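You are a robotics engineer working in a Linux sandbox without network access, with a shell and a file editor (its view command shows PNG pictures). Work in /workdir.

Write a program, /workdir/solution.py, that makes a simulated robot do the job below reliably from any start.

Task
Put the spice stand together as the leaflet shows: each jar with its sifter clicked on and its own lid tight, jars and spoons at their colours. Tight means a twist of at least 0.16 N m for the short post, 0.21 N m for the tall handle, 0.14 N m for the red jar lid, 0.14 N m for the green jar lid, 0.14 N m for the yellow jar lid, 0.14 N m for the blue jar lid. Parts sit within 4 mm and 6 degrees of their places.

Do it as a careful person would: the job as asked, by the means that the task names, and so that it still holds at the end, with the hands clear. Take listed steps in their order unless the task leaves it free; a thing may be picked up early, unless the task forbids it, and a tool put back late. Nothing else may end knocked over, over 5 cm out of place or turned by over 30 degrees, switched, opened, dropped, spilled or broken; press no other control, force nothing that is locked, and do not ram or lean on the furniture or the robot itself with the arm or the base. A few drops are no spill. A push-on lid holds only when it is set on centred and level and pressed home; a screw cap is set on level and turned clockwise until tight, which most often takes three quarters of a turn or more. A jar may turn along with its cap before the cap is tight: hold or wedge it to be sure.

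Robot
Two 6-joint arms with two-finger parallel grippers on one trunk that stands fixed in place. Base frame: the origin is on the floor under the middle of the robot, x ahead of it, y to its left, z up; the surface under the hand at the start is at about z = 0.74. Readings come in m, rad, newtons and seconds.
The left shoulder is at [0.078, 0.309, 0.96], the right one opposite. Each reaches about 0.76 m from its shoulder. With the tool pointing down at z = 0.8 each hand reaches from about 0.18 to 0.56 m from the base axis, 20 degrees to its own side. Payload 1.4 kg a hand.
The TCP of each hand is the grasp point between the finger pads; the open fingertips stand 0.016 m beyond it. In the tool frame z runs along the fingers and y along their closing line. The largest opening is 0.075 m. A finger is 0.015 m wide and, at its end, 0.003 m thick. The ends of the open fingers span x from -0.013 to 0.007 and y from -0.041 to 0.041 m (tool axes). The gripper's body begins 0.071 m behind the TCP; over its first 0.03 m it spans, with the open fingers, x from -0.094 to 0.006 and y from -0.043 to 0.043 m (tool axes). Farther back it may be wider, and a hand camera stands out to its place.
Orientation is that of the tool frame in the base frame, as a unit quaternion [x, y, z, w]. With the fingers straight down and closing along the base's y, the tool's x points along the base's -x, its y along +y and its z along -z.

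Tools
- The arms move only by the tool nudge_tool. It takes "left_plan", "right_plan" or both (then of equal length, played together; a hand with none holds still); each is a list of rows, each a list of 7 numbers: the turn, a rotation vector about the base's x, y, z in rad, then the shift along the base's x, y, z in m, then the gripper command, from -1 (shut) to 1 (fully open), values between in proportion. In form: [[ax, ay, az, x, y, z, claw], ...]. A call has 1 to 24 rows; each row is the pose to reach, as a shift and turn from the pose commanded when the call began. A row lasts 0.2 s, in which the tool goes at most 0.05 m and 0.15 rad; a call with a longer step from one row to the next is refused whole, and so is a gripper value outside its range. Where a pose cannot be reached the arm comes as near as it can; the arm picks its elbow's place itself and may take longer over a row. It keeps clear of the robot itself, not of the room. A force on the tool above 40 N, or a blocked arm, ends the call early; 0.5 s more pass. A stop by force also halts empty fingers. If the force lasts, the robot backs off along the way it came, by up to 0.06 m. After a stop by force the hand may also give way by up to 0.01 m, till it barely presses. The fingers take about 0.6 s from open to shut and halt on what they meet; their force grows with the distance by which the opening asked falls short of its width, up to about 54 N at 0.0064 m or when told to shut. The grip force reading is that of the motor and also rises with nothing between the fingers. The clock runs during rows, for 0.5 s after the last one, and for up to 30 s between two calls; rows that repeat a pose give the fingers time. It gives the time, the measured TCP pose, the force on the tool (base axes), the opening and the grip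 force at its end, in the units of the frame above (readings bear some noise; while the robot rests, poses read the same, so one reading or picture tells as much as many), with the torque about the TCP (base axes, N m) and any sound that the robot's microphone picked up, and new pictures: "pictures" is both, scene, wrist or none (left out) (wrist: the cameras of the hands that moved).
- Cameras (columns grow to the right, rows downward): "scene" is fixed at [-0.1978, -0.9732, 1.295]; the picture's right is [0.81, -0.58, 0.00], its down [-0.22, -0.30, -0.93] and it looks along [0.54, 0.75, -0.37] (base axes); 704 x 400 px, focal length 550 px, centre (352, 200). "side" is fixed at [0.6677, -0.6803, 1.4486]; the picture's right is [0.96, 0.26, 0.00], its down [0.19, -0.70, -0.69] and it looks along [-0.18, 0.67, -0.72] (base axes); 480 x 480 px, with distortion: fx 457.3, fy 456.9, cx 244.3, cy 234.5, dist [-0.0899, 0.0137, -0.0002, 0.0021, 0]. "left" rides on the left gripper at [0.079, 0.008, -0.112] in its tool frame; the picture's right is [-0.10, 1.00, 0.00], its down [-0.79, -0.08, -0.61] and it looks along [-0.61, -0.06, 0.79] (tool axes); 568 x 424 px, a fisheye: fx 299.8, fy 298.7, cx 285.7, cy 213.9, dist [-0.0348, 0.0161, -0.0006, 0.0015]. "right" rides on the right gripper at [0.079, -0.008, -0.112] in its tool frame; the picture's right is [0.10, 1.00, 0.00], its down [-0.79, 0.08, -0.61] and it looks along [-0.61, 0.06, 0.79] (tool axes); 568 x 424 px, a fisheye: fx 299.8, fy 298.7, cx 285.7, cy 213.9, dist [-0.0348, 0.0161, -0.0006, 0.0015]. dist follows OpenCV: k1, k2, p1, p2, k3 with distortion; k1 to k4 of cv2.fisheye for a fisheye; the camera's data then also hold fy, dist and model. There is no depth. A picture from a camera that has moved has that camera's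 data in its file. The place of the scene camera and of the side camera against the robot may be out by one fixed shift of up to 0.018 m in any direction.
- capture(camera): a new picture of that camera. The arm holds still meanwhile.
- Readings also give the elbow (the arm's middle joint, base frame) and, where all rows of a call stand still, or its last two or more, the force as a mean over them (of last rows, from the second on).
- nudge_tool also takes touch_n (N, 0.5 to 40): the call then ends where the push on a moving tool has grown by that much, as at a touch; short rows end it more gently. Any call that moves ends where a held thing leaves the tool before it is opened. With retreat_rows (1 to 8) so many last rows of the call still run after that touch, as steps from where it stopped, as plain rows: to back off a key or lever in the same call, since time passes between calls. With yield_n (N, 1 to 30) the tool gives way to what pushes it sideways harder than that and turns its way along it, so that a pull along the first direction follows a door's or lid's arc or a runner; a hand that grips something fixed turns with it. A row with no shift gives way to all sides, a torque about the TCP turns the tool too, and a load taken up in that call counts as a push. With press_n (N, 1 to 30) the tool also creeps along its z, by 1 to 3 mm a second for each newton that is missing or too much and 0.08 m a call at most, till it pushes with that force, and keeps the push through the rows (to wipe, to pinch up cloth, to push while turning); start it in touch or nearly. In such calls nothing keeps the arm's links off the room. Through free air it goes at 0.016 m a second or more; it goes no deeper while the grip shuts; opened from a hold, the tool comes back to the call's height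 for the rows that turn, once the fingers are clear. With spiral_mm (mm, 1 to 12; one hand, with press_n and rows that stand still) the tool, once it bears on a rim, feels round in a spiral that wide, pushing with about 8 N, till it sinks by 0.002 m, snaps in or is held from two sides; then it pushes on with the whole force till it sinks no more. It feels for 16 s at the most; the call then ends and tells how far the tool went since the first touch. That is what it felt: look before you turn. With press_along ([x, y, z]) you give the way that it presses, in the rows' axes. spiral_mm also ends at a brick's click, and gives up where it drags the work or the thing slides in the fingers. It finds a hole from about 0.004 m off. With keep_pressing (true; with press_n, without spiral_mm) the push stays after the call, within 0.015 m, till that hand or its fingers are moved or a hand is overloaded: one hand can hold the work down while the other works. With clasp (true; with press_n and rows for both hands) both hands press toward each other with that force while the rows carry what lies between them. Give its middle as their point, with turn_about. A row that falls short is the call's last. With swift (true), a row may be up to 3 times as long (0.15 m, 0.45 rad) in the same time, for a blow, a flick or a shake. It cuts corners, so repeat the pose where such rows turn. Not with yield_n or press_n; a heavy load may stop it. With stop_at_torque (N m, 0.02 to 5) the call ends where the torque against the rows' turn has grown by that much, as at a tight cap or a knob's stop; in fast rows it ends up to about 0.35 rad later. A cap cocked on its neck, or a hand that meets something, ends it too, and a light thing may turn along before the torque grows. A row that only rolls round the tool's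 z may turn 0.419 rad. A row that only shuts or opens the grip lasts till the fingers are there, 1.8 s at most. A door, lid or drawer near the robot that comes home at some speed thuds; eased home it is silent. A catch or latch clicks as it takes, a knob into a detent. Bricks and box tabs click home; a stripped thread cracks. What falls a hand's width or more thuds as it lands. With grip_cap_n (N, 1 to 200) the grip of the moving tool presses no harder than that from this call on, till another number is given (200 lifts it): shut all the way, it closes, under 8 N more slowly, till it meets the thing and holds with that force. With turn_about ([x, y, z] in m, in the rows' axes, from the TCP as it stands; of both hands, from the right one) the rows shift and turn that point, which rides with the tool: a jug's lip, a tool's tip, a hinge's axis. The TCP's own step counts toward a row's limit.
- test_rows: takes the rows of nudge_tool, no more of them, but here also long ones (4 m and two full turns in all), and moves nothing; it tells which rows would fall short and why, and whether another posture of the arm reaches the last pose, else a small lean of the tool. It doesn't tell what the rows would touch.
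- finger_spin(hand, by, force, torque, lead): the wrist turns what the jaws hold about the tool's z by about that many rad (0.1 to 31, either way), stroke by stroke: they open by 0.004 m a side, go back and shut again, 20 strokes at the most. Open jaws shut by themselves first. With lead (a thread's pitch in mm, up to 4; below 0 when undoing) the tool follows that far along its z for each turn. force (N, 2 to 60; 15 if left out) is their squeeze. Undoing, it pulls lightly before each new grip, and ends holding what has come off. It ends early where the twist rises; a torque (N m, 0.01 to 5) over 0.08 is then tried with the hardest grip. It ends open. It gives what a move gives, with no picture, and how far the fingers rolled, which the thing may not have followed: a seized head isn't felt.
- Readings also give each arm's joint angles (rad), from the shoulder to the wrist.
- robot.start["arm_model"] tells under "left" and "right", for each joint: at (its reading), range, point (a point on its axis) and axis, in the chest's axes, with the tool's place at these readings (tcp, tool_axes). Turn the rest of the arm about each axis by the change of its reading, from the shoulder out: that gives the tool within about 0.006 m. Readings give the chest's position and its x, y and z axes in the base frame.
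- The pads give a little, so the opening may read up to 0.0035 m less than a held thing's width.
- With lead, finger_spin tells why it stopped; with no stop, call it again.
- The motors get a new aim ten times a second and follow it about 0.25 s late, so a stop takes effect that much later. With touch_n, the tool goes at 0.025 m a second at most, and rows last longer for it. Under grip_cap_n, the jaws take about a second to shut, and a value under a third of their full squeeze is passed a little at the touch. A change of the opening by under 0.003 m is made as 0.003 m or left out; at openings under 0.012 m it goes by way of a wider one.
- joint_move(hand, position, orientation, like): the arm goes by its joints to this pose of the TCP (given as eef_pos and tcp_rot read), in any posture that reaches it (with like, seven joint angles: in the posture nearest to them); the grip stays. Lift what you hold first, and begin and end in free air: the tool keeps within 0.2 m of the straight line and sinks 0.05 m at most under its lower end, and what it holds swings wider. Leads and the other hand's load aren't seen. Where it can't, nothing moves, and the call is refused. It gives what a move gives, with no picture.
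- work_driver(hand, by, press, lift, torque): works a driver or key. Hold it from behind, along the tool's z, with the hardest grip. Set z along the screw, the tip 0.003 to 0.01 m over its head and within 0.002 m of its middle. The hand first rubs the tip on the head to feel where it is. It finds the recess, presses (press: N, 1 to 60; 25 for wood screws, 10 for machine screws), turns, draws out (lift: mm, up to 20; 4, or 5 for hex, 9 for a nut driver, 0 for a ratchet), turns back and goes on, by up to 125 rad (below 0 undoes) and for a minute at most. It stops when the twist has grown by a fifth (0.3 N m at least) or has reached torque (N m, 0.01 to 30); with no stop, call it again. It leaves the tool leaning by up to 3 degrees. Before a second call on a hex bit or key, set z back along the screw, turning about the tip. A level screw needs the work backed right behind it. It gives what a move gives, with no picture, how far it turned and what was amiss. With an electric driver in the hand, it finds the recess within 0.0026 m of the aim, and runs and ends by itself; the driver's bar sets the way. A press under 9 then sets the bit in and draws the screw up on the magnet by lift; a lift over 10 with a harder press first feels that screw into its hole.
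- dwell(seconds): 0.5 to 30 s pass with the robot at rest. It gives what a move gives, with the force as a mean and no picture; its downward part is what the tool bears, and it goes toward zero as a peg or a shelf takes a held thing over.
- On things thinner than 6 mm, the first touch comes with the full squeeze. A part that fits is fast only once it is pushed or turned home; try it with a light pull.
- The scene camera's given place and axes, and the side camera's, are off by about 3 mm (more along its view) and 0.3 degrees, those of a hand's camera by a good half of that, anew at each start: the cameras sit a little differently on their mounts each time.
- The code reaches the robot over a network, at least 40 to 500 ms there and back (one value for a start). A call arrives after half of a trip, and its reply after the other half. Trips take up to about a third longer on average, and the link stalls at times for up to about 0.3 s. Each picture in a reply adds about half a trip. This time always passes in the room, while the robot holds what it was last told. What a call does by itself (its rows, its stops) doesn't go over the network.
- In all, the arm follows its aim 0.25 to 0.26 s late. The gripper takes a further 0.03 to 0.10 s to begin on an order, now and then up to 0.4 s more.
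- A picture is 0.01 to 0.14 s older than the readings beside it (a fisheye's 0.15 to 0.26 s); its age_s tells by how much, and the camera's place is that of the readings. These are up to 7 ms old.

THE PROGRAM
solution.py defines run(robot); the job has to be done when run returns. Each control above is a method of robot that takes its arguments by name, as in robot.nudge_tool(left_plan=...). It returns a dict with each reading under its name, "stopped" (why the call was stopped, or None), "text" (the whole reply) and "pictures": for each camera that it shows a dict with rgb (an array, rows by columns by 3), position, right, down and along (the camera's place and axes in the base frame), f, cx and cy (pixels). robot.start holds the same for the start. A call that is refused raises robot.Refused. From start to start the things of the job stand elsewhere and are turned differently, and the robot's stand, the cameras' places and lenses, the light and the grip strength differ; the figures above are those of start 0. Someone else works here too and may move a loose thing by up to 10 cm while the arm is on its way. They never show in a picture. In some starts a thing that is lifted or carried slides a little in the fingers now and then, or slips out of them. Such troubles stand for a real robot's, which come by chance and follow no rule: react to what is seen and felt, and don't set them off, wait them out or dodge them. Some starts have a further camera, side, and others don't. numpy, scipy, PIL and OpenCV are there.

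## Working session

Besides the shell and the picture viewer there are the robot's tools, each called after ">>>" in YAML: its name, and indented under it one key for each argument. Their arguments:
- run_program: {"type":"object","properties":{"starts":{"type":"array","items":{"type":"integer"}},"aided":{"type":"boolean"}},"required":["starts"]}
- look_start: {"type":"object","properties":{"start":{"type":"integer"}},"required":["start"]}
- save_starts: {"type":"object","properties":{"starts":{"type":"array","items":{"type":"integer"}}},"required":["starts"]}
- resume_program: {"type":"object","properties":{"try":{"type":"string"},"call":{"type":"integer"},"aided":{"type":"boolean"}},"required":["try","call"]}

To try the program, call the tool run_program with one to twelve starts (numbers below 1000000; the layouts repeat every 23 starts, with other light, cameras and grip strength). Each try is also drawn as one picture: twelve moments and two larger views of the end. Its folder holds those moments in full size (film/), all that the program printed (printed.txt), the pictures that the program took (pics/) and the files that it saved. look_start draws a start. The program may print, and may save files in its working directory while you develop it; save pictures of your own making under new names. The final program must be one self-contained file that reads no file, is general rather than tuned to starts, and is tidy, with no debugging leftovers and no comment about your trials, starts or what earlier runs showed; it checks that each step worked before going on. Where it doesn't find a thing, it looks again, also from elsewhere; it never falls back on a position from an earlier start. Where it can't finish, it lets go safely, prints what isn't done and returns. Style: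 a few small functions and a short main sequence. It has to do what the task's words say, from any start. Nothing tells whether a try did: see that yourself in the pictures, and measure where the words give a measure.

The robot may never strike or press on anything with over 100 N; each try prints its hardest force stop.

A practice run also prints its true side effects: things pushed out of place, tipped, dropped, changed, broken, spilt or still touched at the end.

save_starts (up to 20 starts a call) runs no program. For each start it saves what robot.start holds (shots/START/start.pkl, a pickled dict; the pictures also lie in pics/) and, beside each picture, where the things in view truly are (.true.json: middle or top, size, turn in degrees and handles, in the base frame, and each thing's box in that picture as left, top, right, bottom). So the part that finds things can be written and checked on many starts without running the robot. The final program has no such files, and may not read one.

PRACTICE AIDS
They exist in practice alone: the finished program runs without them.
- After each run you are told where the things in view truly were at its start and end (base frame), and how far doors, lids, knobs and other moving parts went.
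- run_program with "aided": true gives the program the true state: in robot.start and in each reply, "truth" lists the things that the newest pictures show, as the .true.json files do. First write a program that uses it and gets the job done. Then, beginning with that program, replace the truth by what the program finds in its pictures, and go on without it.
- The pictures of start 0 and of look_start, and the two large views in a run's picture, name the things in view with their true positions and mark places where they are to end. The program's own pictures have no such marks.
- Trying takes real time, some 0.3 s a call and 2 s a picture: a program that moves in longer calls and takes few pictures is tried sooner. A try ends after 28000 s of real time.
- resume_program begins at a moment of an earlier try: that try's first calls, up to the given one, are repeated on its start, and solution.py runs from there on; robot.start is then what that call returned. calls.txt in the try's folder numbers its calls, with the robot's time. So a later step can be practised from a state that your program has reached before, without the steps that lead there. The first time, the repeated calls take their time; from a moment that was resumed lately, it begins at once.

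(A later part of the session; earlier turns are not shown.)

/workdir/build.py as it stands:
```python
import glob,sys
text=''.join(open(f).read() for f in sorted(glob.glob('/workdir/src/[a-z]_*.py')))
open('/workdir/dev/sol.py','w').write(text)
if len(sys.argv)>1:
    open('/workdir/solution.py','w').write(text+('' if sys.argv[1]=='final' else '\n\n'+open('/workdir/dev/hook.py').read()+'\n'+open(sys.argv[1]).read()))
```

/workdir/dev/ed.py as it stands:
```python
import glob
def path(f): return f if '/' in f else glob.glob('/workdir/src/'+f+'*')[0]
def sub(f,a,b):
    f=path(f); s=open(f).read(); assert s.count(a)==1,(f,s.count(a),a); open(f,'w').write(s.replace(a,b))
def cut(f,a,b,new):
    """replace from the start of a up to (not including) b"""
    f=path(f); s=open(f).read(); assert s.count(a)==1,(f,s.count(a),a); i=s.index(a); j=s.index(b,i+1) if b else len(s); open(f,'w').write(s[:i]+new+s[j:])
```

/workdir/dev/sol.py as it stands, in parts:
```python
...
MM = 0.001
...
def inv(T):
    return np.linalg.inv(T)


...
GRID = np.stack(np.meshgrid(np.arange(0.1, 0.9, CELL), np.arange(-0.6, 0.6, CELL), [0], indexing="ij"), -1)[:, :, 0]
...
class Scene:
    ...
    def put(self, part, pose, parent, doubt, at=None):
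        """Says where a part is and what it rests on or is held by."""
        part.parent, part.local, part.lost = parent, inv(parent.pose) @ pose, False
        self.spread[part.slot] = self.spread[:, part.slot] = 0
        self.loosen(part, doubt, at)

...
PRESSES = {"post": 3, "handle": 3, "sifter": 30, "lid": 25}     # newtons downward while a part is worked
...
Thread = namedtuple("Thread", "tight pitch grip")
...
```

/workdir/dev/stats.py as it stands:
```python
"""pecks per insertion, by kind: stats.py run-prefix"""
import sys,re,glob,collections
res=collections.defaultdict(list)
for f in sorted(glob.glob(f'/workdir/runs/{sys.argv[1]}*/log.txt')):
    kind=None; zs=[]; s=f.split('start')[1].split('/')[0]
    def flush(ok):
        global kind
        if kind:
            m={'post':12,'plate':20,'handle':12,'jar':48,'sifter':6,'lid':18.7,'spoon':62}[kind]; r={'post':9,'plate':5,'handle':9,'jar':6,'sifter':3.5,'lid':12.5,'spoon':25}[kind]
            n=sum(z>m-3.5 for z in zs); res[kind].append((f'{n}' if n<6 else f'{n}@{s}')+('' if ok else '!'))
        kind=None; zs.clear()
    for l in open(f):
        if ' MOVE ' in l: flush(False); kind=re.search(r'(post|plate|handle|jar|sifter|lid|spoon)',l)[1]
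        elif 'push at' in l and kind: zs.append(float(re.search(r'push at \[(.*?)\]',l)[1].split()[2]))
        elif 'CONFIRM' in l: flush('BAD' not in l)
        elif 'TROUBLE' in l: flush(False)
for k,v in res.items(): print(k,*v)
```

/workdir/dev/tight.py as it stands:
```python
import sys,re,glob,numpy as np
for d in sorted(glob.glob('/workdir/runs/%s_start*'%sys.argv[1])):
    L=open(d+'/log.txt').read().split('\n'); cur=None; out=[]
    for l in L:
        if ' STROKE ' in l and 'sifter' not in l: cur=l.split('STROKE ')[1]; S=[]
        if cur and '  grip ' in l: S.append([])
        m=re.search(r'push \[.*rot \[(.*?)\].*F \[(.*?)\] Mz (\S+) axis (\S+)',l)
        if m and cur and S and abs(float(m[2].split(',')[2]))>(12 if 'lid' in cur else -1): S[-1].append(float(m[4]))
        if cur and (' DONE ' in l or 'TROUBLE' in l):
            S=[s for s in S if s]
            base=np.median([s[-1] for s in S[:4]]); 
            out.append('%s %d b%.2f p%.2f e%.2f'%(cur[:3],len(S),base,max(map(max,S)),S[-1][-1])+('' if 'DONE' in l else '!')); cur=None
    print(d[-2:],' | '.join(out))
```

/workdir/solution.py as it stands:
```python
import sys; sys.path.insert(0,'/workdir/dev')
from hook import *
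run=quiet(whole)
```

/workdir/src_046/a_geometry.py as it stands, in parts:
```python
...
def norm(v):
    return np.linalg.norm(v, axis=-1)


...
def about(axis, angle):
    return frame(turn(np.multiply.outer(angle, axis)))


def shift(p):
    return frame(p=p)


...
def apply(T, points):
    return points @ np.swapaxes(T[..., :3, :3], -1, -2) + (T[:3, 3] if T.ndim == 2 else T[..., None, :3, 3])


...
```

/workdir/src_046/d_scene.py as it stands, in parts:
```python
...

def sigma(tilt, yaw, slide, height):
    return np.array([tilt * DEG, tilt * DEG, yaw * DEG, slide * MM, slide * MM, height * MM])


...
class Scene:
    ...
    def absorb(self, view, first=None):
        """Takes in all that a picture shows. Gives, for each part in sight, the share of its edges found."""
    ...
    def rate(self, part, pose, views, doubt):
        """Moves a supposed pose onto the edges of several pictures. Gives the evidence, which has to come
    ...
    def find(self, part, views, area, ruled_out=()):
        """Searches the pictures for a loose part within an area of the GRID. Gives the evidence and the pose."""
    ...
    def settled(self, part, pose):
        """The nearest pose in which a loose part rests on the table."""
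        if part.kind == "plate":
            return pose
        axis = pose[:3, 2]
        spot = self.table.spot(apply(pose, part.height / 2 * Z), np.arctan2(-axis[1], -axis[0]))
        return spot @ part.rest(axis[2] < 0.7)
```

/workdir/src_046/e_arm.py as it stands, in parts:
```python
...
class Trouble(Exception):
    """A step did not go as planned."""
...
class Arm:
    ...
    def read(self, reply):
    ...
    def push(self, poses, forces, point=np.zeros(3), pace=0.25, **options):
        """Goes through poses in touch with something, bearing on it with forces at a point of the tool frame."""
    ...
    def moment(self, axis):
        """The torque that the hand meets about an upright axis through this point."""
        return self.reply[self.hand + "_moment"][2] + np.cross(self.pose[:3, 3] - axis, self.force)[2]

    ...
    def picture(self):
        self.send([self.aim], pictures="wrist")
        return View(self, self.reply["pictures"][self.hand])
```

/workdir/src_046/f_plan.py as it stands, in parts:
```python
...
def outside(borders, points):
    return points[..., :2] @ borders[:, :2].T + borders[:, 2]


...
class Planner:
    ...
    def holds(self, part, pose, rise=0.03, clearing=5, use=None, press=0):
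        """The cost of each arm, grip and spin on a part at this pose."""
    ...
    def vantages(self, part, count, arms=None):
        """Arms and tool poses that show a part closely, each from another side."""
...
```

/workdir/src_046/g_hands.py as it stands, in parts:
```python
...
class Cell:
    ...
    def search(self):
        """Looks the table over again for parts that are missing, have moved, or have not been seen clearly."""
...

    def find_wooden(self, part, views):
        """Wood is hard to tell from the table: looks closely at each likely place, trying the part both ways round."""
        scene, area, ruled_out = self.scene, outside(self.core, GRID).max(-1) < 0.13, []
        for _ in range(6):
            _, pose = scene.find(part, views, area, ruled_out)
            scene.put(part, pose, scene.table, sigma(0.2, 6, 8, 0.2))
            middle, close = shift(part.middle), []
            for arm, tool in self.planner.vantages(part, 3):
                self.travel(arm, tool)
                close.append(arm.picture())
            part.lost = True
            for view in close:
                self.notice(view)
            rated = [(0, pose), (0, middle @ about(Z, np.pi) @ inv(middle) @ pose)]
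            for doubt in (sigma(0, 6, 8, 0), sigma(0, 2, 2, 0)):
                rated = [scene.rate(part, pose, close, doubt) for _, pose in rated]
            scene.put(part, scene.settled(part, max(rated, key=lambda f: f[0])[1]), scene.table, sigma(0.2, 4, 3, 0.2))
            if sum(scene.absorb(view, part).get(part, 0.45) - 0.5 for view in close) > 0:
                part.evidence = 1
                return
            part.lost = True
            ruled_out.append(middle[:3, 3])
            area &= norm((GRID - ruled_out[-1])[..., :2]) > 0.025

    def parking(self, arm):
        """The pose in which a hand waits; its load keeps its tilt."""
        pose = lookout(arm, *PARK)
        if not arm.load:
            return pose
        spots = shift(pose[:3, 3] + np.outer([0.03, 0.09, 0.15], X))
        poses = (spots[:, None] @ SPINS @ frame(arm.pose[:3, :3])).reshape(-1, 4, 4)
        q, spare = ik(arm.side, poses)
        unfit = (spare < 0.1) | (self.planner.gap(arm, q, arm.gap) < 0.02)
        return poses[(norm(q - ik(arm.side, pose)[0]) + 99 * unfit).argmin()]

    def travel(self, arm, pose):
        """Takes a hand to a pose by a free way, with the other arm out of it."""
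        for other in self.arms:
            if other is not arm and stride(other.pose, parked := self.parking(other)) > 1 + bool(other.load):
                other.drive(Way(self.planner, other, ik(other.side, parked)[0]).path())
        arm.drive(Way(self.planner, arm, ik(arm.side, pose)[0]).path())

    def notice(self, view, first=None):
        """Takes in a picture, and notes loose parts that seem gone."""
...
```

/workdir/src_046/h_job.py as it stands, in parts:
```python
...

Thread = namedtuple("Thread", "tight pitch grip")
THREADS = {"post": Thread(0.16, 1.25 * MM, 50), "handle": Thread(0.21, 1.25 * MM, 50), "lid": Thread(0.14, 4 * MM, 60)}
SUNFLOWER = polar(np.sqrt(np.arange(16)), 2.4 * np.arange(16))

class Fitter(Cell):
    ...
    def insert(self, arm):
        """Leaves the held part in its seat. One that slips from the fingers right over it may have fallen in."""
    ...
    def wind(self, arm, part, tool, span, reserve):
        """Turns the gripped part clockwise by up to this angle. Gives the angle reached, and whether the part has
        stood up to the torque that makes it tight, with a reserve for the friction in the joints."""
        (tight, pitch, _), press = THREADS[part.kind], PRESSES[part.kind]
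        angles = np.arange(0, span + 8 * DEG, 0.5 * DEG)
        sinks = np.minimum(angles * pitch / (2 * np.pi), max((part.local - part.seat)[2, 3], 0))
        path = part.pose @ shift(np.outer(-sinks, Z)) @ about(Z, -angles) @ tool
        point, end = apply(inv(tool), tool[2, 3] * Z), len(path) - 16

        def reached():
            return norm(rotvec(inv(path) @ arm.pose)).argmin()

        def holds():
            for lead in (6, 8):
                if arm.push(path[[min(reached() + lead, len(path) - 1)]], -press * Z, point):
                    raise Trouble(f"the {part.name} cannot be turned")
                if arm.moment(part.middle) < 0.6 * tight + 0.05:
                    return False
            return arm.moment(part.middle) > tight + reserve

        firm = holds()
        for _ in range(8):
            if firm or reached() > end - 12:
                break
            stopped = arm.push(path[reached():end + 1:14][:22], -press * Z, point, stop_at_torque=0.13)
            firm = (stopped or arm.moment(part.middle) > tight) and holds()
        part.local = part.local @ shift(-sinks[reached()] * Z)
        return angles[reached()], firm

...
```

```bash
cd /workdir && python3 dev/tight.py 046 | cut -c1-200; python3 dev/stats.py 046 | cut -c1-250
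```

```text
00 pos 9 b0.03 p0.34 e0.34 | han 13 b0.04 p0.90 e0.50 | yel 10 b0.08 p0.38 e0.31 | blu 8 b0.04 p0.33 e0.25 | red 10 b0.04 p0.27 e0.27 | gre 10 b0.07 p0.30 e0.25
03 pos 7 b0.06 p0.36 e0.30 | han 13 b0.06 p0.75 e0.66 | yel 8 b0.08 p0.36 e0.35 | blu 9 b0.11 p0.24 e0.24 | red 9 b0.04 p0.34 e0.28 | gre 8 b0.06 p0.40 e0.26
04 pos 8 b0.08 p0.27 e0.27 | han 13 b0.07 p0.72 e0.64 | yel 13 b0.07 p0.37 e0.21 | blu 8 b0.08 p0.35 e0.25 | gre 10 b0.08 p0.46 e0.41 | red 11 b0.06 p0.45 e0.33
05 pos 8 b0.05 p0.33 e0.33 | han 12 b0.08 p0.33 e0.32 | yel 7 b0.09 p0.35 e0.29 | blu 8 b0.12 p0.39 e0.38 | red 8 b0.11 p0.32 e0.32 | gre 8 b0.11 p0.33 e0.27
06 
07 pos 8 b0.07 p0.35 e0.35 | han 13 b0.07 p0.75 e0.75 | yel 8 b0.00 p0.27 e0.26 | blu 11 b0.03 p0.33 e0.25 | red 10 b0.04 p0.31 e0.27 | gre 13 b0.08 p0.27 e0.26
10 pos 8 b0.04 p0.50 e0.50 | han 13 b0.01 p0.63 e0.63 | yel 8 b0.11 p0.43 e0.24 | blu 9 b0.05 p0.33 e0.29 | red 8 b0.08 p0.34 e0.33 | gre 8 b0.06 p0.28 e0.28
13 pos 7 b0.04 p0.43 e0.43 | han 13 b0.09 p0.47 e0.44 | yel 10 b0.03 p0.36 e0.35 | blu 8 b0.11 p0.35 e0.31 | red 8 b0.05 p0.29 e0.29 | gre 8 b0.06 p0.35 e0.26
93 pos 7 b0.04 p0.32 e0.28 | han 13 b0.08 p0.46 e0.46 | yel 8 b0.11 p0.35 e0.33 | blu 7 b0.06 p0.28 e0.26 | red 10 b0.04 p0.32 e0.32 | gre 10 b0.03 p0.34 e0.29
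94 pos 8 b0.01 p0.31 e0.31 | han 13 b0.03 p0.56 e0.49 | yel 10 b0.01 p0.32 e0.26 | blu 10 b0.10 p0.43 e0.37 | red 8 b-0.01 p0.26 e0.22 | gre 11 b-0.01 p0.24 e0.24
96 pos 8 b0.08 p0.31 e0.31 | han 12 b0.05 p0.37 e0.37 | yel 12 b0.07 p0.26 e0.26 | blu 10 b0.08 p0.37 e0.36 | gre 8 b0.08 p0.34 e0.31 | red 10 b0.08 p0.33 e0.33
99 pos 8 b0.08 p0.45 e0.45 | han 13 b0.01 p0.63 e0.51 | yel 8 b0.06 p0.45 e0.32 | blu 10 b0.08 p0.43 e0.28 | red 8 b0.04 p0.35 e0.32 | gre 10 b0.07 p0.39 e0.39
post 3 68@103! 6@103 2 3 0! 0 0 1 5 3 6@96 0
plate 1 1 1 0 1 2 1 1 0 0 1
handle 0! 0 0 0 0 4 10@110 1 1 0 0 0
jar 0 0! 0! 0 0 0 0 0 0 0 0 0 0 0 0 0! 0 0 0 0 0 0 0 0 0 0 0 0 0 0 0 0 0 0 0 0 0 0 0 0 0 0 0 0 0 0 0
sifter 1 0 0 1 0 0 3 1 1 0 0 0 0 1 0 0 0 1 0 1 1 0 1 1 0 0 0 0 1 0 0 0 0 1 0 0 0 0 0 0 5 0 0 1
lid 9@100 0 16@100 2 16@103 7@103 2 8@103 65@104! 0 2 9@104 3 2 0! 1 51@105 14@105 1 4 4 8@107 2 5 0 1 16@113 4 1 3 1 7@93 0 2 5 0! 2 16@94 45@94 12@96 0 0 0 0 8@99 8@99 3
spoon 4 1 1 1 2 16@103 1 1 0 1 8@104 1 2 1 1 1 3 1 3 1 12@110 0 2 1 0! 1 10@113 1 2 1 0 1 1 1 1 1 1 0 2 1 1 1 27@99 1 1
```

```bash
cd /workdir && cat dev/tight.py; awk '/STROKE blue lid/{f=1} /DONE blue lid/{f=0} f' runs/046_start103/log.txt | grep "push\|STROKE\|CONFIRM\|robot" | cut -c1-170 | tail -32
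```

```text
import sys,re,glob,numpy as np
for d in sorted(glob.glob('/workdir/runs/%s_start*'%sys.argv[1])):
    L=open(d+'/log.txt').read().split('\n'); cur=None; out=[]
    for l in L:
        if ' STROKE ' in l and 'sifter' not in l: cur=l.split('STROKE ')[1]; S=[]
        if cur and '  grip ' in l: S.append([])
        m=re.search(r'push \[.*rot \[(.*?)\].*F \[(.*?)\] Mz (\S+) axis (\S+)',l)
        if m and cur and S and abs(float(m[2].split(',')[2]))>(12 if 'lid' in cur else -1): S[-1].append(float(m[4]))
        if cur and (' DONE ' in l or 'TROUBLE' in l):
            S=[s for s in S if s]
            base=np.median([s[-1] for s in S[:4]]); 
            out.append('%s %d b%.2f p%.2f e%.2f'%(cur[:3],len(S),base,max(map(max,S)),S[-1][-1])+('' if 'DONE' in l else '!')); cur=None
    print(d[-2:],' | '.join(out))
[1358 2821s]   push [ -0.  -0. -25.] off [-4.9  3.5 -5.5] rot [1.6 0.8 0.1] F [-0.8, -2.0, 20.3] Mz 0.11 axis 0.12
[1367 2836s]   push [ -0.  -0. -25.] off [-4.4  2.  -6.6] rot [-0.1  1.4  0.6] F [1.2, -2.5, 23.9] Mz 0.05 axis 0.07
[1368 2840s]   push [ -0.  -0. -25.] off [-6.8  4.5 -7.9] rot [1.1 1.3 0.3] F [2.3, -3.2, 23.3] Mz 0.12 axis 0.14
[1369 2841s]   push [ -0.  -0. -25.] off [-6.3  4.7 -7.8] rot [1.2 1.6 0.2] F [-0.7, -0.8, 20.3] Mz 0.06 axis 0.07
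[1376 2853s]   push [ -0.  -0. -25.] off [-3.9  1.6 -4.5] rot [0.3 1.  0.7] F [1.3, -1.9, 24.4] Mz 0.14 axis 0.16
[1377 2855s]   push [ -0.  -0. -25.] off [-4.1  2.3 -4.3] rot [0.3 1.3 0.6] F [-0.3, -1.8, 24.7] Mz 0.13 axis 0.14
[1378 2858s]   push [ -0.  -0. -25.] off [-5.9  4.5 -7.7] rot [1.1 1.7 0.3] F [1.8, -2.9, 22.6] Mz 0.13 axis 0.15
[1379 2859s]   push [ -0.  -0. -25.] off [-5.8  4.7 -7.6] rot [1.1 1.7 0.2] F [1.2, -4.1, 23.8] Mz 0.12 axis 0.14
[1380 2860s]   push [ -0.  -0. -25.] off [-6.3  4.7 -7.8] rot [1.3 1.6 0.7] F [1.5, -3.4, 21.7] Mz 0.10 axis 0.12
[1387 2873s]   push [ -0.  -0. -25.] off [-4.7  2.7 -4.4] rot [0.2 1.2 0. ] F [0.2, -2.4, 24.0] Mz 0.11 axis 0.12
[1388 2875s]   push [ -0.  -0. -25.] off [-5.   3.2 -4.3] rot [0.5 1.  0.1] F [0.4, -3.7, 24.7] Mz 0.12 axis 0.14
[1389 2878s]   push [ -0.  -0. -25.] off [-6.2  5.  -7.4] rot [1.3 1.6 0.1] F [0.9, -4.2, 23.3] Mz 0.08 axis 0.11
[1396 2891s]   push [ -0.  -0. -25.] off [-4.6  3.  -5.5] rot [0.4 1.3 0.3] F [2.2, -3.5, 24.0] Mz 0.10 axis 0.13
[1397 2892s]   push [ -0.  -0. -25.] off [-5.   3.1 -5.6] rot [0.7 1.3 0.3] F [0.5, -1.3, 23.9] Mz 0.09 axis 0.10
[1398 2896s]   push [ -0.  -0. -25.] off [-6.5  5.2 -8.9] rot [1.5 1.1 0.2] F [1.5, -2.2, 21.4] Mz 0.10 axis 0.11
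[1407 2910s]   push [ -0.  -0. -25.] off [-5.2  2.3 -4.5] rot [-0.3  1.   0.3] F [-0.8, -1.0, 24.7] Mz 0.14 axis 0.14
[1408 2911s]   push [ -0.  -0. -25.] off [-5.2  2.4 -4.3] rot [-0.   0.9  1. ] F [1.0, -2.4, 25.7] Mz 0.09 axis 0.11
[1409 2913s]   robot: stopped in row 3 (left hand): the torque grew by the amount asked; the commanded pose is now the measured one
[1410 2913s]   push [ -0.  -0. -25.] off [ 1.3 -5.1  1.3] rot [ 0.4 -0.  48.3] F [0.8, -1.9, 0.9] Mz -0.02 axis -0.01
[1411 2916s]   push [ -0.  -0. -25.] off [-4.1  2.9 -4.3] rot [0.1 0.9 0.7] F [1.4, -1.8, 25.2] Mz 0.10 axis 0.12
[1412 2920s]   push [ -0.  -0. -25.] off [-6.1  5.  -8.2] rot [1.  1.9 0.6] F [3.2, -2.7, 23.0] Mz 0.09 axis 0.10
[1419 2933s]   push [ -0.  -0. -25.] off [-5.2  2.4 -4.9] rot [0.3 1.1 0.2] F [-2.0, 0.9, 23.0] Mz 0.05 axis 0.04
[1420 2936s]   push [ -0.  -0. -25.] off [-7.3  4.7 -7.3] rot [1.1 1.4 0.3] F [2.2, -3.1, 22.7] Mz 0.10 axis 0.11
[1427 2949s]   push [ -0.  -0. -25.] off [-5.7  2.4 -5.2] rot [-0.1  1.1  0.3] F [-0.8, 0.9, 24.2] Mz 0.07 axis 0.06
[1428 2953s]   push [ -0.  -0. -25.] off [-6.9  4.2 -8.1] rot [1.2 1.6 0.7] F [2.4, -3.6, 22.3] Mz 0.12 axis 0.14
[1429 2954s]   push [ -0.  -0. -25.] off [-6.5  4.1 -7.2] rot [1.1 1.6 0.5] F [-0.2, -1.5, 21.7] Mz 0.13 axis 0.14
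[1430 2955s]   push [ -0.  -0. -25.] off [-6.2  4.2 -7.3] rot [1.1 1.7 0.5] F [1.2, -3.3, 23.0] Mz 0.06 axis 0.08
[1438 2969s]   push [ -0.  -0. -25.] off [-4.9  2.5 -3.4] rot [-0.   1.   0.2] F [0.6, -3.6, 25.0] Mz 0.08 axis 0.10
[1439 2972s]   push [ -0.  -0. -25.] off [-7.4  5.3 -7.8] rot [1.1 1.7 0.5] F [1.4, -3.3, 22.4] Mz 0.18 axis 0.20
[1440 2973s]   push [ -0.  -0. -25.] off [-6.7  4.9 -7. ] rot [1.2 1.9 0.7] F [-1.0, -1.9, 20.6] Mz 0.21 axis 0.22
[1441 2975s]   push [ -0.  -0. -25.] off [-7.3  5.2 -7.8] rot [1.4 1.9 1.1] F [2.0, -3.9, 23.7] Mz 0.22 axis 0.24
[1446 2982s] CONFIRM blue lid [-0.3 -0.4  0.8] tilt 0.6 
```

```bash
cd /workdir && cat > dev/tight2.py <<'EOF'
import sys,re,glob,numpy as np
for d in sorted(glob.glob('/workdir/runs/%s_start*'%sys.argv[1])):
    L=open(d+'/log.txt').read().split('\n'); cur=None
    for l in L:
        if ' STROKE ' in l and (sys.argv[2] in l): cur=l.split('STROKE ')[1]; S=[]
        if cur and '  grip ' in l: S.append([])
        m=re.search(r'push \[.*rot \[(.*?)\].*F \[(.*?)\] Mz (\S+) axis (\S+)',l)
        if m and cur and S:
            F=abs(float(m[2].split(',')[2])); lag=float(m[1].split()[2])
            S[-1].append((float(m[4]),lag,F))
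        if cur and (' DONE ' in l or 'TROUBLE' in l):
            S=[s for s in S if s]; ok=lambda r:abs(r[1])<8
            free=[r[0] for s in S[:4] for r in s if ok(r)]; base=np.mean(free)
            span=re.search(r'span (\d+) tilt (\d+)',cur)
            print(d[-3:],cur[:3],cur.split()[-7][0],'%dx%s t%s b%.2f'%(len(S),span[1],span[2],base),' | '.join(' '.join('%d/%.1f'%((r[0]-base)*100,r[1]) if ok(r) else 'STOP%d'%r[1] for r in s[-6:]) for s in S[-2:]),'F%.0f'%S[-1][-1][2]); cur=None
EOF
python3 dev/tight2.py 046 lid | cut -c1-170
```

```text
100 yel r 10x60 t10 b0.09 -3/0.1 -5/0.1 -4/0.1 -6/0.1 -6/0.1 -5/0.1 | 1/0.5 29/3.2 19/2.2 22/2.5 F23
100 blu r 8x75 t30 b0.06 0/0.8 0/0.2 | 9/0.6 5/0.9 27/1.8 12/1.8 19/1.4 F25
100 red r 10x60 t0 b0.05 2/0.2 3/0.8 | 8/0.8 22/2.3 18/1.8 22/1.9 F24
100 gre r 10x60 t20 b0.08 2/0.6 5/0.7 5/0.6 5/1.1 | 3/1.2 22/2.1 11/1.5 17/1.8 F26
103 yel l 8x75 t30 b0.08 0/0.4 0/-0.0 | 3/0.1 27/1.8 21/1.1 26/1.1 F26
103 blu l 9x60 t30 b0.12 -6/0.3 1/0.7 1/0.5 -4/0.5 | -2/0.2 7/0.5 9/0.7 11/1.1 F24
103 red l 9x75 t10 b0.07 0/0.2 27/1.9 13/1.8 16/1.7 | 13/1.5 21/2.1 F22
103 gre l 8x75 t10 b0.07 4/0.5 2/0.4 | 3/0.3 33/2.8 19/1.8 19/1.8 F23
104 yel l 13x45 t10 b0.07 0/1.2 0/0.2 | 10/1.6 3/1.7 30/2.1 17/1.5 13/1.8 F25
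104 blu l 8x75 t10 b0.07 4/0.6 -1/0.2 | -1/-0.0 27/1.9 22/1.6 17/1.5 F22
104 gre l 10x60 t0 b0.09 2/0.3 0/0.7 | 6/0.5 5/0.8 37/2.6 23/2.1 32/2.4 F26
104 red l 11x60 t10 b0.07 6/0.9 26/2.5 13/1.9 12/1.6 | 7/0.8 16/1.5 38/2.6 23/1.9 26/2.1 F22
105 yel r 7x90 t10 b0.06 -4/0.8 1/0.5 | -1/0.4 28/2.7 25/1.8 22/2.1 F25
105 blu l 8x75 t30 b0.13 0/0.4 -3/0.7 0/0.7 2/0.9 2/1.0 | 0/0.7 0/1.0 24/2.2 25/1.9 24/2.3 F22
105 red r 8x75 t30 b0.10 -5/0.0 -3/0.2 | 3/0.4 0/0.4 21/1.6 17/1.1 22/1.8 F23
105 gre r 8x75 t10 b0.09 -3/0.4 0/-0.1 | -3/-0.0 23/1.8 23/1.6 17/1.6 F24
107 yel l 8x90 t40 b0.05 4/1.0 22/1.0 12/0.9 14/1.1 | 14/1.1 21/1.8 F21
107 blu l 11x60 t0 b0.04 0/0.6 18/2.3 5/1.4 | 17/2.1 STOP48 7/1.3 28/2.9 16/2.1 20/2.5 F23
107 red l 10x60 t20 b0.06 2/0.1 -1/0.6 | 9/0.8 5/0.9 25/2.4 18/1.7 21/2.0 F23
107 gre l 13x45 t20 b0.09 0/0.4 1/0.4 | 0/0.9 STOP41 -4/0.6 17/1.7 15/1.7 16/1.9 F24
110 yel r 8x75 t30 b0.11 0/0.3 -6/0.0 | 1/0.5 32/1.5 19/1.0 13/0.9 F22
110 blu r 9x75 t10 b0.07 1/0.4 25/2.3 3/1.4 | 13/0.9 21/2.2 F25
110 red r 8x75 t10 b0.06 4/0.3 2/0.4 | 3/0.4 27/2.3 17/1.6 26/2.3 F22
110 gre r 8x75 t30 b0.07 -2/0.1 0/0.7 | -2/-0.2 21/1.3 13/1.3 21/1.2 F27
113 yel r 10x60 t30 b0.07 0/0.7 -5/0.5 | 4/1.0 0/1.1 28/1.3 18/1.0 27/1.4 F25
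113 blu r 8x75 t30 b0.10 -4/0.7 1/0.3 | -5/0.3 19/1.8 24/1.7 20/1.7 F22
113 red r 8x75 t10 b0.05 3/0.4 -3/0.1 | -6/0.3 23/2.1 18/1.7 23/2.1 F22
113 gre r 8x75 t10 b0.06 4/0.5 -1/0.7 | 1/0.4 28/2.3 16/1.6 19/2.3 F25
t93 yel r 8x75 t10 b0.08 -1/0.6 2/0.2 | 0/0.3 26/2.5 21/1.9 24/2.3 F24
t93 blu r 7x90 t30 b0.07 4/0.4 0/0.6 | 0/0.6 21/2.2 14/1.8 19/1.9 F26
t93 red r 10x60 t0 b0.05 3/0.4 2/1.0 | 8/0.9 13/1.0 23/2.3 14/1.6 26/2.1 F25
t93 gre r 10x60 t20 b0.07 0/0.3 1/0.4 | 6/0.7 27/2.4 17/1.9 22/2.1 F23
t94 yel r 10x60 t20 b0.04 0/0.2 6/0.4 0/0.5 | 11/1.0 7/1.1 27/2.4 10/1.7 21/2.1 F28
t94 blu r 10x60 t10 b0.11 2/0.4 0/0.6 | 0/0.4 32/2.9 12/2.0 26/2.3 F26
t94 red r 8x75 t30 b-0.01 9/0.4 3/0.1 | 9/0.6 27/1.8 23/1.5 23/1.1 F27
t94 gre r 11x60 t0 b0.02 3/1.1 -5/2.8 8/1.5 | STOP56 13/1.4 18/2.3 STOP48 13/1.2 22/2.3 F26
t96 yel l 12x45 t10 b0.10 4/0.7 -1/0.7 -2/-0.3 | 0/0.0 12/0.4 13/0.5 16/0.9 F24
t96 blu l 10x60 t10 b0.08 2/0.2 2/0.6 | 0/0.5 29/2.3 15/1.6 28/2.0 F22
t96 gre l 8x75 t30 b0.07 -1/0.4 -6/0.1 | 0/0.3 26/1.0 17/1.1 23/1.5 F25
t96 red l 10x60 t20 b0.09 0/0.6 10/1.0 13/1.2 12/1.1 | 8/1.1 9/1.3 24/2.0 22/1.7 24/2.1 F22
t99 yel l 8x75 t10 b0.06 3/0.4 4/0.5 | 5/0.5 39/2.1 25/2.0 26/2.3 F23
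t99 blu l 10x60 t10 b0.08 -1/-0.0 6/0.4 1/0.6 | 4/1.0 35/2.9 21/2.0 20/2.3 F21
t99 red l 8x75 t30 b0.08 1/0.3 2/-0.1 | 4/0.3 27/1.3 20/1.3 24/1.6 F25
t99 gre r 10x60 t20 b0.07 7/0.6 -2/0.4 8/0.2 4/0.5 | 2/0.4 31/1.6 31/1.6 32/1.5 F22
```

```bash
cd /workdir && python3 dev/tight2.py 046 post | cut -c1-170;  python3 dev/tight2.py 046 handle | cut -c1-170; python3 dev/tight2.py 041 post | cut -c1-170;  python3 dev/tight2.py 041 handle | cut -c1-170
```

```text
100 pos r 9x180 t15 b0.07 -3/0.4 -4/0.4 6/1.2 | 1/1.0 STOP67 26/2.1 26/2.4 F1
103 pos l 7x210 t0 b0.05 3/0.5 5/0.6 0/1.0 0/0.5 | -1/0.7 3/0.7 31/1.8 23/1.6 25/2.0 F2
104 pos l 8x195 t15 b0.07 STOP143 0/0.4 STOP146 5/0.3 3/0.2 1/0.1 | -2/0.2 STOP142 4/0.6 STOP49 19/1.9 20/1.7 F2
105 pos r 8x195 t0 b0.04 3/0.3 -4/0.2 2/0.0 | 3/0.3 STOP56 20/1.9 28/2.0 F0
107 pos l 8x195 t15 b0.06 1/0.5 -4/0.3 0/0.3 | 0/0.6 STOP47 28/2.0 28/1.6 F3
110 pos r 8x195 t0 b0.06 0/0.0 -1/0.5 -1/0.8 | 0/-0.1 STOP47 39/2.6 43/3.3 F1
113 pos r 7x210 t0 b0.05 1/0.1 8/0.6 -1/0.8 -13/0.0 -11/0.1 -2/0.5 | 3/0.1 2/0.5 32/2.7 33/2.8 37/2.4 F2
t93 pos r 7x210 t0 b0.03 6/0.2 4/0.5 3/0.7 | 5/0.2 3/0.8 24/1.9 29/2.0 25/2.4 F1
t94 pos r 8x210 t0 b0.02 9/0.3 7/0.5 29/1.5 22/1.5 22/1.6 | 27/1.0 29/1.2 F4
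t96 pos l 8x195 t0 b0.08 -2/0.6 0/0.6 -1/0.6 | -2/0.4 STOP52 22/2.1 23/2.3 F0
t99 pos l 8x195 t0 b0.08 STOP142 3/0.3 STOP140 -1/0.7 0/0.2 -1/0.6 | 1/0.5 STOP144 3/0.3 STOP53 20/2.1 36/3.2 F0
100 han r 13x120 t28 b0.04 4/0.6 1/-0.2 | 6/0.7 85/3.7 41/2.9 45/3.7 F3
103 han l 13x120 t15 b0.05 0/-0.1 -3/-0.1 0/-0.1 -3/-0.1 -2/-0.1 2/0.5 | 0/0.2 70/4.4 44/2.7 61/3.7 F2
104 han l 13x120 t28 b0.04 -1/0.5 3/-0.1 | 1/0.1 67/4.0 36/2.7 59/3.8 F3
105 han r 12x135 t15 b0.07 4/0.4 18/1.8 17/1.4 22/2.3 | 21/2.0 23/1.9 STOP38 26/2.0 25/2.0 F0
107 han l 13x120 t28 b0.08 -1/0.2 1/-0.3 | -2/0.0 61/3.3 43/2.6 67/3.6 F2
110 han r 13x120 t28 b0.05 1/0.2 2/-0.7 | 2/0.5 44/3.0 42/2.7 58/3.1 F3
113 han r 13x120 t15 b0.03 -4/-0.1 -7/-0.1 -3/-0.1 -4/-0.1 -4/-0.1 -2/-0.1 | 1/0.2 44/3.0 36/2.3 41/2.6 F1
t93 han r 13x120 t28 b0.04 5/0.2 -2/0.0 | 1/0.6 39/2.7 31/2.6 41/3.0 F4
t94 han r 13x120 t15 b0.02 2/0.2 8/0.1 | 5/0.8 54/3.5 36/2.8 47/3.1 F2
t96 han l 12x135 t28 b0.04 3/0.3 18/1.1 23/1.3 21/1.6 | 20/1.2 17/1.4 STOP126 26/1.8 33/2.0 F4
t99 han l 13x120 t28 b0.01 0/-0.0 -1/-0.0 1/-0.0 -2/-0.0 -6/-0.0 -7/-0.0 | 8/0.4 61/3.3 45/2.5 49/2.9 F3
t69 pos r 8x210 t0 b0.04 3/0.2 5/0.5 20/1.1 17/1.5 19/1.7 | 16/1.2 24/1.1 F3
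t72 pos r 8x195 t0 b0.06 STOP144 0/0.1 STOP145 -2/0.3 0/-0.2 -4/0.5 | 2/0.5 STOP58 23/2.1 26/2.2 F4
t74 pos l 8x195 t0 b0.09 -4/1.2 -2/0.2 -3/0.5 | 1/0.4 STOP45 22/1.8 22/1.8 F5
t75 pos l 8x195 t15 b0.07 2/0.5 -4/0.3 -1/0.2 | -9/0.0 49/2.7 40/2.5 36/2.5 F2
t77 pos r 9x180 t15 b0.09 -3/0.7 -1/0.6 8/1.1 8/1.3 6/1.0 | 8/1.4 16/1.3 32/2.5 27/1.9 28/1.8 F4
t78 pos r 7x210 t0 b0.05 1/0.6 -5/0.4 3/0.4 0/0.6 1/0.4 | 5/0.4 STOP54 0/1.0 57/4.0 26/2.5 25/2.4 F4
t79 pos r 7x210 t0 b0.04 7/0.6 6/0.6 2/0.4 -7/0.1 4/0.9 | STOP145 5/0.3 5/0.5 44/2.7 33/2.3 30/2.2 F1
t85 pos l 7x210 t0 b0.02 6/0.3 STOP85 6/0.4 7/0.5 | STOP146 5/0.2 2/0.6 24/1.8 25/1.9 28/1.7 F2
t86 pos r 8x195 t0 b0.07 0/0.5 STOP144 -2/0.3 -3/0.1 -3/-0.0 | -1/0.6 STOP55 21/1.9 24/2.3 F8
t88 pos r 8x195 t0 b0.07 0/0.3 -1/0.1 STOP26 -4/0.4 -3/0.1 | -3/-0.0 STOP143 1/-0.1 STOP47 24/2.0 23/2.1 F2
t89 pos r 7x210 t0 b0.07 0/0.4 0/0.5 -2/0.1 -8/0.1 0/0.4 | -1/0.3 1/0.3 23/1.9 25/1.6 24/1.7 F1
t91 pos r 8x195 t0 b0.08 1/-0.2 3/0.0 2/0.3 | 0/0.1 STOP144 -4/0.2 STOP58 19/1.6 25/1.7 F1
t69 han r 13x120 t28 b0.02 3/0.3 10/-0.5 | 6/0.1 41/2.4 25/2.2 29/2.2 F2
t72 han r 13x120 t15 b0.05 0/0.2 STOP45 4/0.2 4/0.7 -1/0.4 | -4/0.4 37/2.9 25/2.1 32/2.3 F2
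t74 han l 11x135 t28 b0.05 3/0.4 3/0.4 | 3/0.5 33/1.9 38/2.0 29/2.1 F2
t75 han l 13x120 t28 b0.04 15/0.1 10/0.2 5/-0.4 | 7/0.4 63/3.2 37/2.6 32/2.5 F1
t77 han r 13x120 t15 b0.02 -7/-0.0 -7/-0.0 -3/-0.0 -4/-0.0 -6/-0.0 -4/-0.0 | 9/0.6 50/3.5 35/2.4 32/2.3 F7
t78 han r 13x120 t28 b0.02 -7/-0.2 -7/-0.2 -2/-0.2 -4/-0.2 -9/-0.2 -5/-0.2 | 12/0.4 33/3.0 6/1.4 0/6.9 33/2.0 41/2.3 F3
t79 han r 13x120 t15 b0.02 -4/0.1 -6/0.1 -5/0.1 -3/0.1 -1/0.1 0/0.1 | 7/0.6 STOP36 25/1.9 31/1.9 F0
t85 han l 13x120 t15 b0.04 2/0.7 0/0.4 -1/0.1 0/0.6 | 1/0.9 83/5.1 43/2.6 34/2.6 F1
t86 han r 10x150 t15 b0.06 -5/0.5 -6/0.6 | 62/4.0 28/2.3 20/2.0 71/4.5 36/2.2 31/2.6 F1
t88 han r 13x120 t28 b0.00 -1/0.2 10/-0.3 | 74/4.0 22/2.3 27/2.3 -2/7.6 24/2.2 36/2.4 F2
t89 han r 13x120 t15 b0.03 2/0.8 9/0.4 2/0.6 | 7/0.4 68/4.6 30/2.5 40/2.3 F1
t91 han r 7x225 t0 b0.04 5/0.5 4/0.6 4/0.3 0/0.2 | 6/0.2 STOP80 2/0.4 43/3.2 40/2.4 35/2.3 F7
```

```bash
cd /workdir && cat > /tmp/e1.py <<'EOF'
import sys; sys.path.insert(0,'/workdir/dev')
from ed import *
sub('h_','''Thread = namedtuple("Thread", "tight pitch grip")
THREADS = {"post": Thread(0.16, 1.25 * MM, 50), "handle": Thread(0.21, 1.25 * MM, 50), "lid": Thread(0.14, 4 * MM, 60)}
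''','''Thread = namedtuple("Thread", "tight pitch grip step")      # step: half degrees by which it is twisted on at the end
THREADS = {"post": Thread(0.16, 1.25 * MM, 50, 8), "handle": Thread(0.21, 1.25 * MM, 50, 8),
           "lid": Thread(0.14, 4 * MM, 60, 14)}
''')
cut('h_','''        """Turns the gripped part clockwise by up to this angle.''','''        angles = np.arange''',
'''        """Turns the gripped part clockwise by up to this angle. Gives the angle reached, and whether the part has
        stood up to the torque that makes it tight: four times with a reserve for the friction in the joints,
        or twice with a large one."""
        (tight, pitch, _, step), press = THREADS[part.kind], PRESSES[part.kind]
''')
cut('h_','''            for lead in (6, 8):''','''        firm = holds()''',
'''            strain = 0
            for _ in range(8):
                if strain >= 4 or reached() + step >= len(path):
                    break
                if arm.push(path[[reached() + step]], -press * Z, point):
                    raise Trouble(f"the {part.name} cannot be turned")
                if (torque := arm.moment(part.middle)) < 0.6 * tight + 0.05:
                    break
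                strain += sum(torque > tight + extra for extra in (reserve, 0.18))
            return strain >= 4

''')
cut('g_','''    def find_wooden(self, part, views):''','''    def parking(self, arm):''',
'''    def find_wooden(self, part, views):
        """Wood is hard to tell from the table: looks closely at one likely place after another, the old one first."""
        scene, old, ruled_out = self.scene, (part.parent, part.local), []
        areas = [outside(self.core, GRID).max(-1) < 0.13] * 5 + [outside(self.planner.hull, GRID).max(-1) < 0.05] * 2
        if part.parent:
            areas = [around(part.middle, 0.13)] * 2 + areas[2:]
        if part.parent is scene.table and self.examine(part, scene.settled(part, part.pose)):
            return
        for area in areas:
            for place in ruled_out:
                area = area & ~around(place, 0.025)
            _, pose = scene.find(part, views, area, ruled_out)
            if self.examine(part, pose):
                return
            ruled_out.append(apply(pose, part.height / 2 * Z))
        part.parent, part.local = old

    def examine(self, part, pose):
        """Whether close pictures show a wooden part at about this pose, or turned in another way at that place."""
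        scene, close = self.scene, []
        scene.put(part, pose, scene.table, sigma(0.2, 6, 8, 0.2))
        middle = shift(part.middle)
        for arm, tool in self.planner.vantages(part, 3):
            self.travel(arm, tool)
            close.append(arm.picture())
        part.lost = True
        for view in close:
            self.notice(view)
        rated = [(0, pose), (0, middle @ about(Z, np.pi) @ inv(middle) @ pose)]
        rated.append(scene.find(part, close, around(middle[:3, 3], 0.03)))
        for doubt in (sigma(0, 6, 8, 0), sigma(0, 2, 2, 0)):
            rated = [scene.rate(part, pose, close, doubt) for _, pose in rated]
        scene.put(part, scene.settled(part, max(rated, key=lambda f: f[0])[1]), scene.table, sigma(0.2, 4, 3, 0.2))
        part.lost = sum(scene.absorb(view, part).get(part, 0.45) - 0.5 for view in close) <= 0
        part.evidence = 1
        return not part.lost

''')
sub('d_','''def sigma(tilt''','''def around(point, radius):
    """The area of the GRID about a point."""
    return norm((GRID - point)[..., :2]) < radius


def sigma(tilt''')
EOF
python3 /tmp/e1.py && python3 build.py && grep -n "find post\|find handle" runs/046_start106/log.txt | wc -l; ls runs/046_start106/pics | head -5; ls runs/046_start106/pics | wc -l; grep -n "GRID - point" src/*.py
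```

```text
92
000_left.json
000_left.png
000_right.json
000_right.png
000_scene.json
1344
src/d_scene.py:29:    return norm((GRID - point)[..., :2]) < radius
src/f_plan.py:246:                    merit[norm(GRID - point) < 0.06] = -1
```

>>> save_starts:
  starts: [106,93,94,96,99,100,103,104,105,107,110,113]

```text
shots/106: start.pkl, pics/000_scene.true.json, pics/000_right.true.json, pics/000_left.true.json, pics/000_side.true.json
shots/93: start.pkl, pics/000_scene.true.json, pics/000_right.true.json, pics/000_left.true.json, pics/000_side.true.json
shots/94: start.pkl, pics/000_scene.true.json, pics/000_right.true.json, pics/000_left.true.json, pics/000_side.true.json
shots/96: start.pkl, pics/000_scene.true.json, pics/000_right.true.json, pics/000_left.true.json, pics/000_side.true.json
shots/99: start.pkl, pics/000_scene.true.json, pics/000_right.true.json, pics/000_left.true.json, pics/000_side.true.json
shots/100: start.pkl, pics/000_scene.true.json, pics/000_right.true.json, pics/000_left.true.json, pics/000_side.true.json
shots/103: start.pkl, pics/000_scene.true.json, pics/000_right.true.json, pics/000_left.true.json, pics/000_side.true.json
shots/104: start.pkl, pics/000_scene.true.json, pics/000_right.true.json, pics/000_left.true.json, pics/000_side.true.json
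shots/105: start.pkl, pics/000_scene.true.json, pics/000_right.true.json, pics/000_left.true.json, pics/000_side.true.json
shots/107: start.pkl, pics/000_scene.true.json, pics/000_right.true.json, pics/000_left.true.json, pics/000_side.true.json
shots/110: start.pkl, pics/000_scene.true.json, pics/000_right.true.json, pics/000_left.true.json, pics/000_side.true.json
shots/113: start.pkl, pics/000_scene.true.json, pics/000_right.true.json, pics/000_left.true.json, pics/000_side.true.json
```

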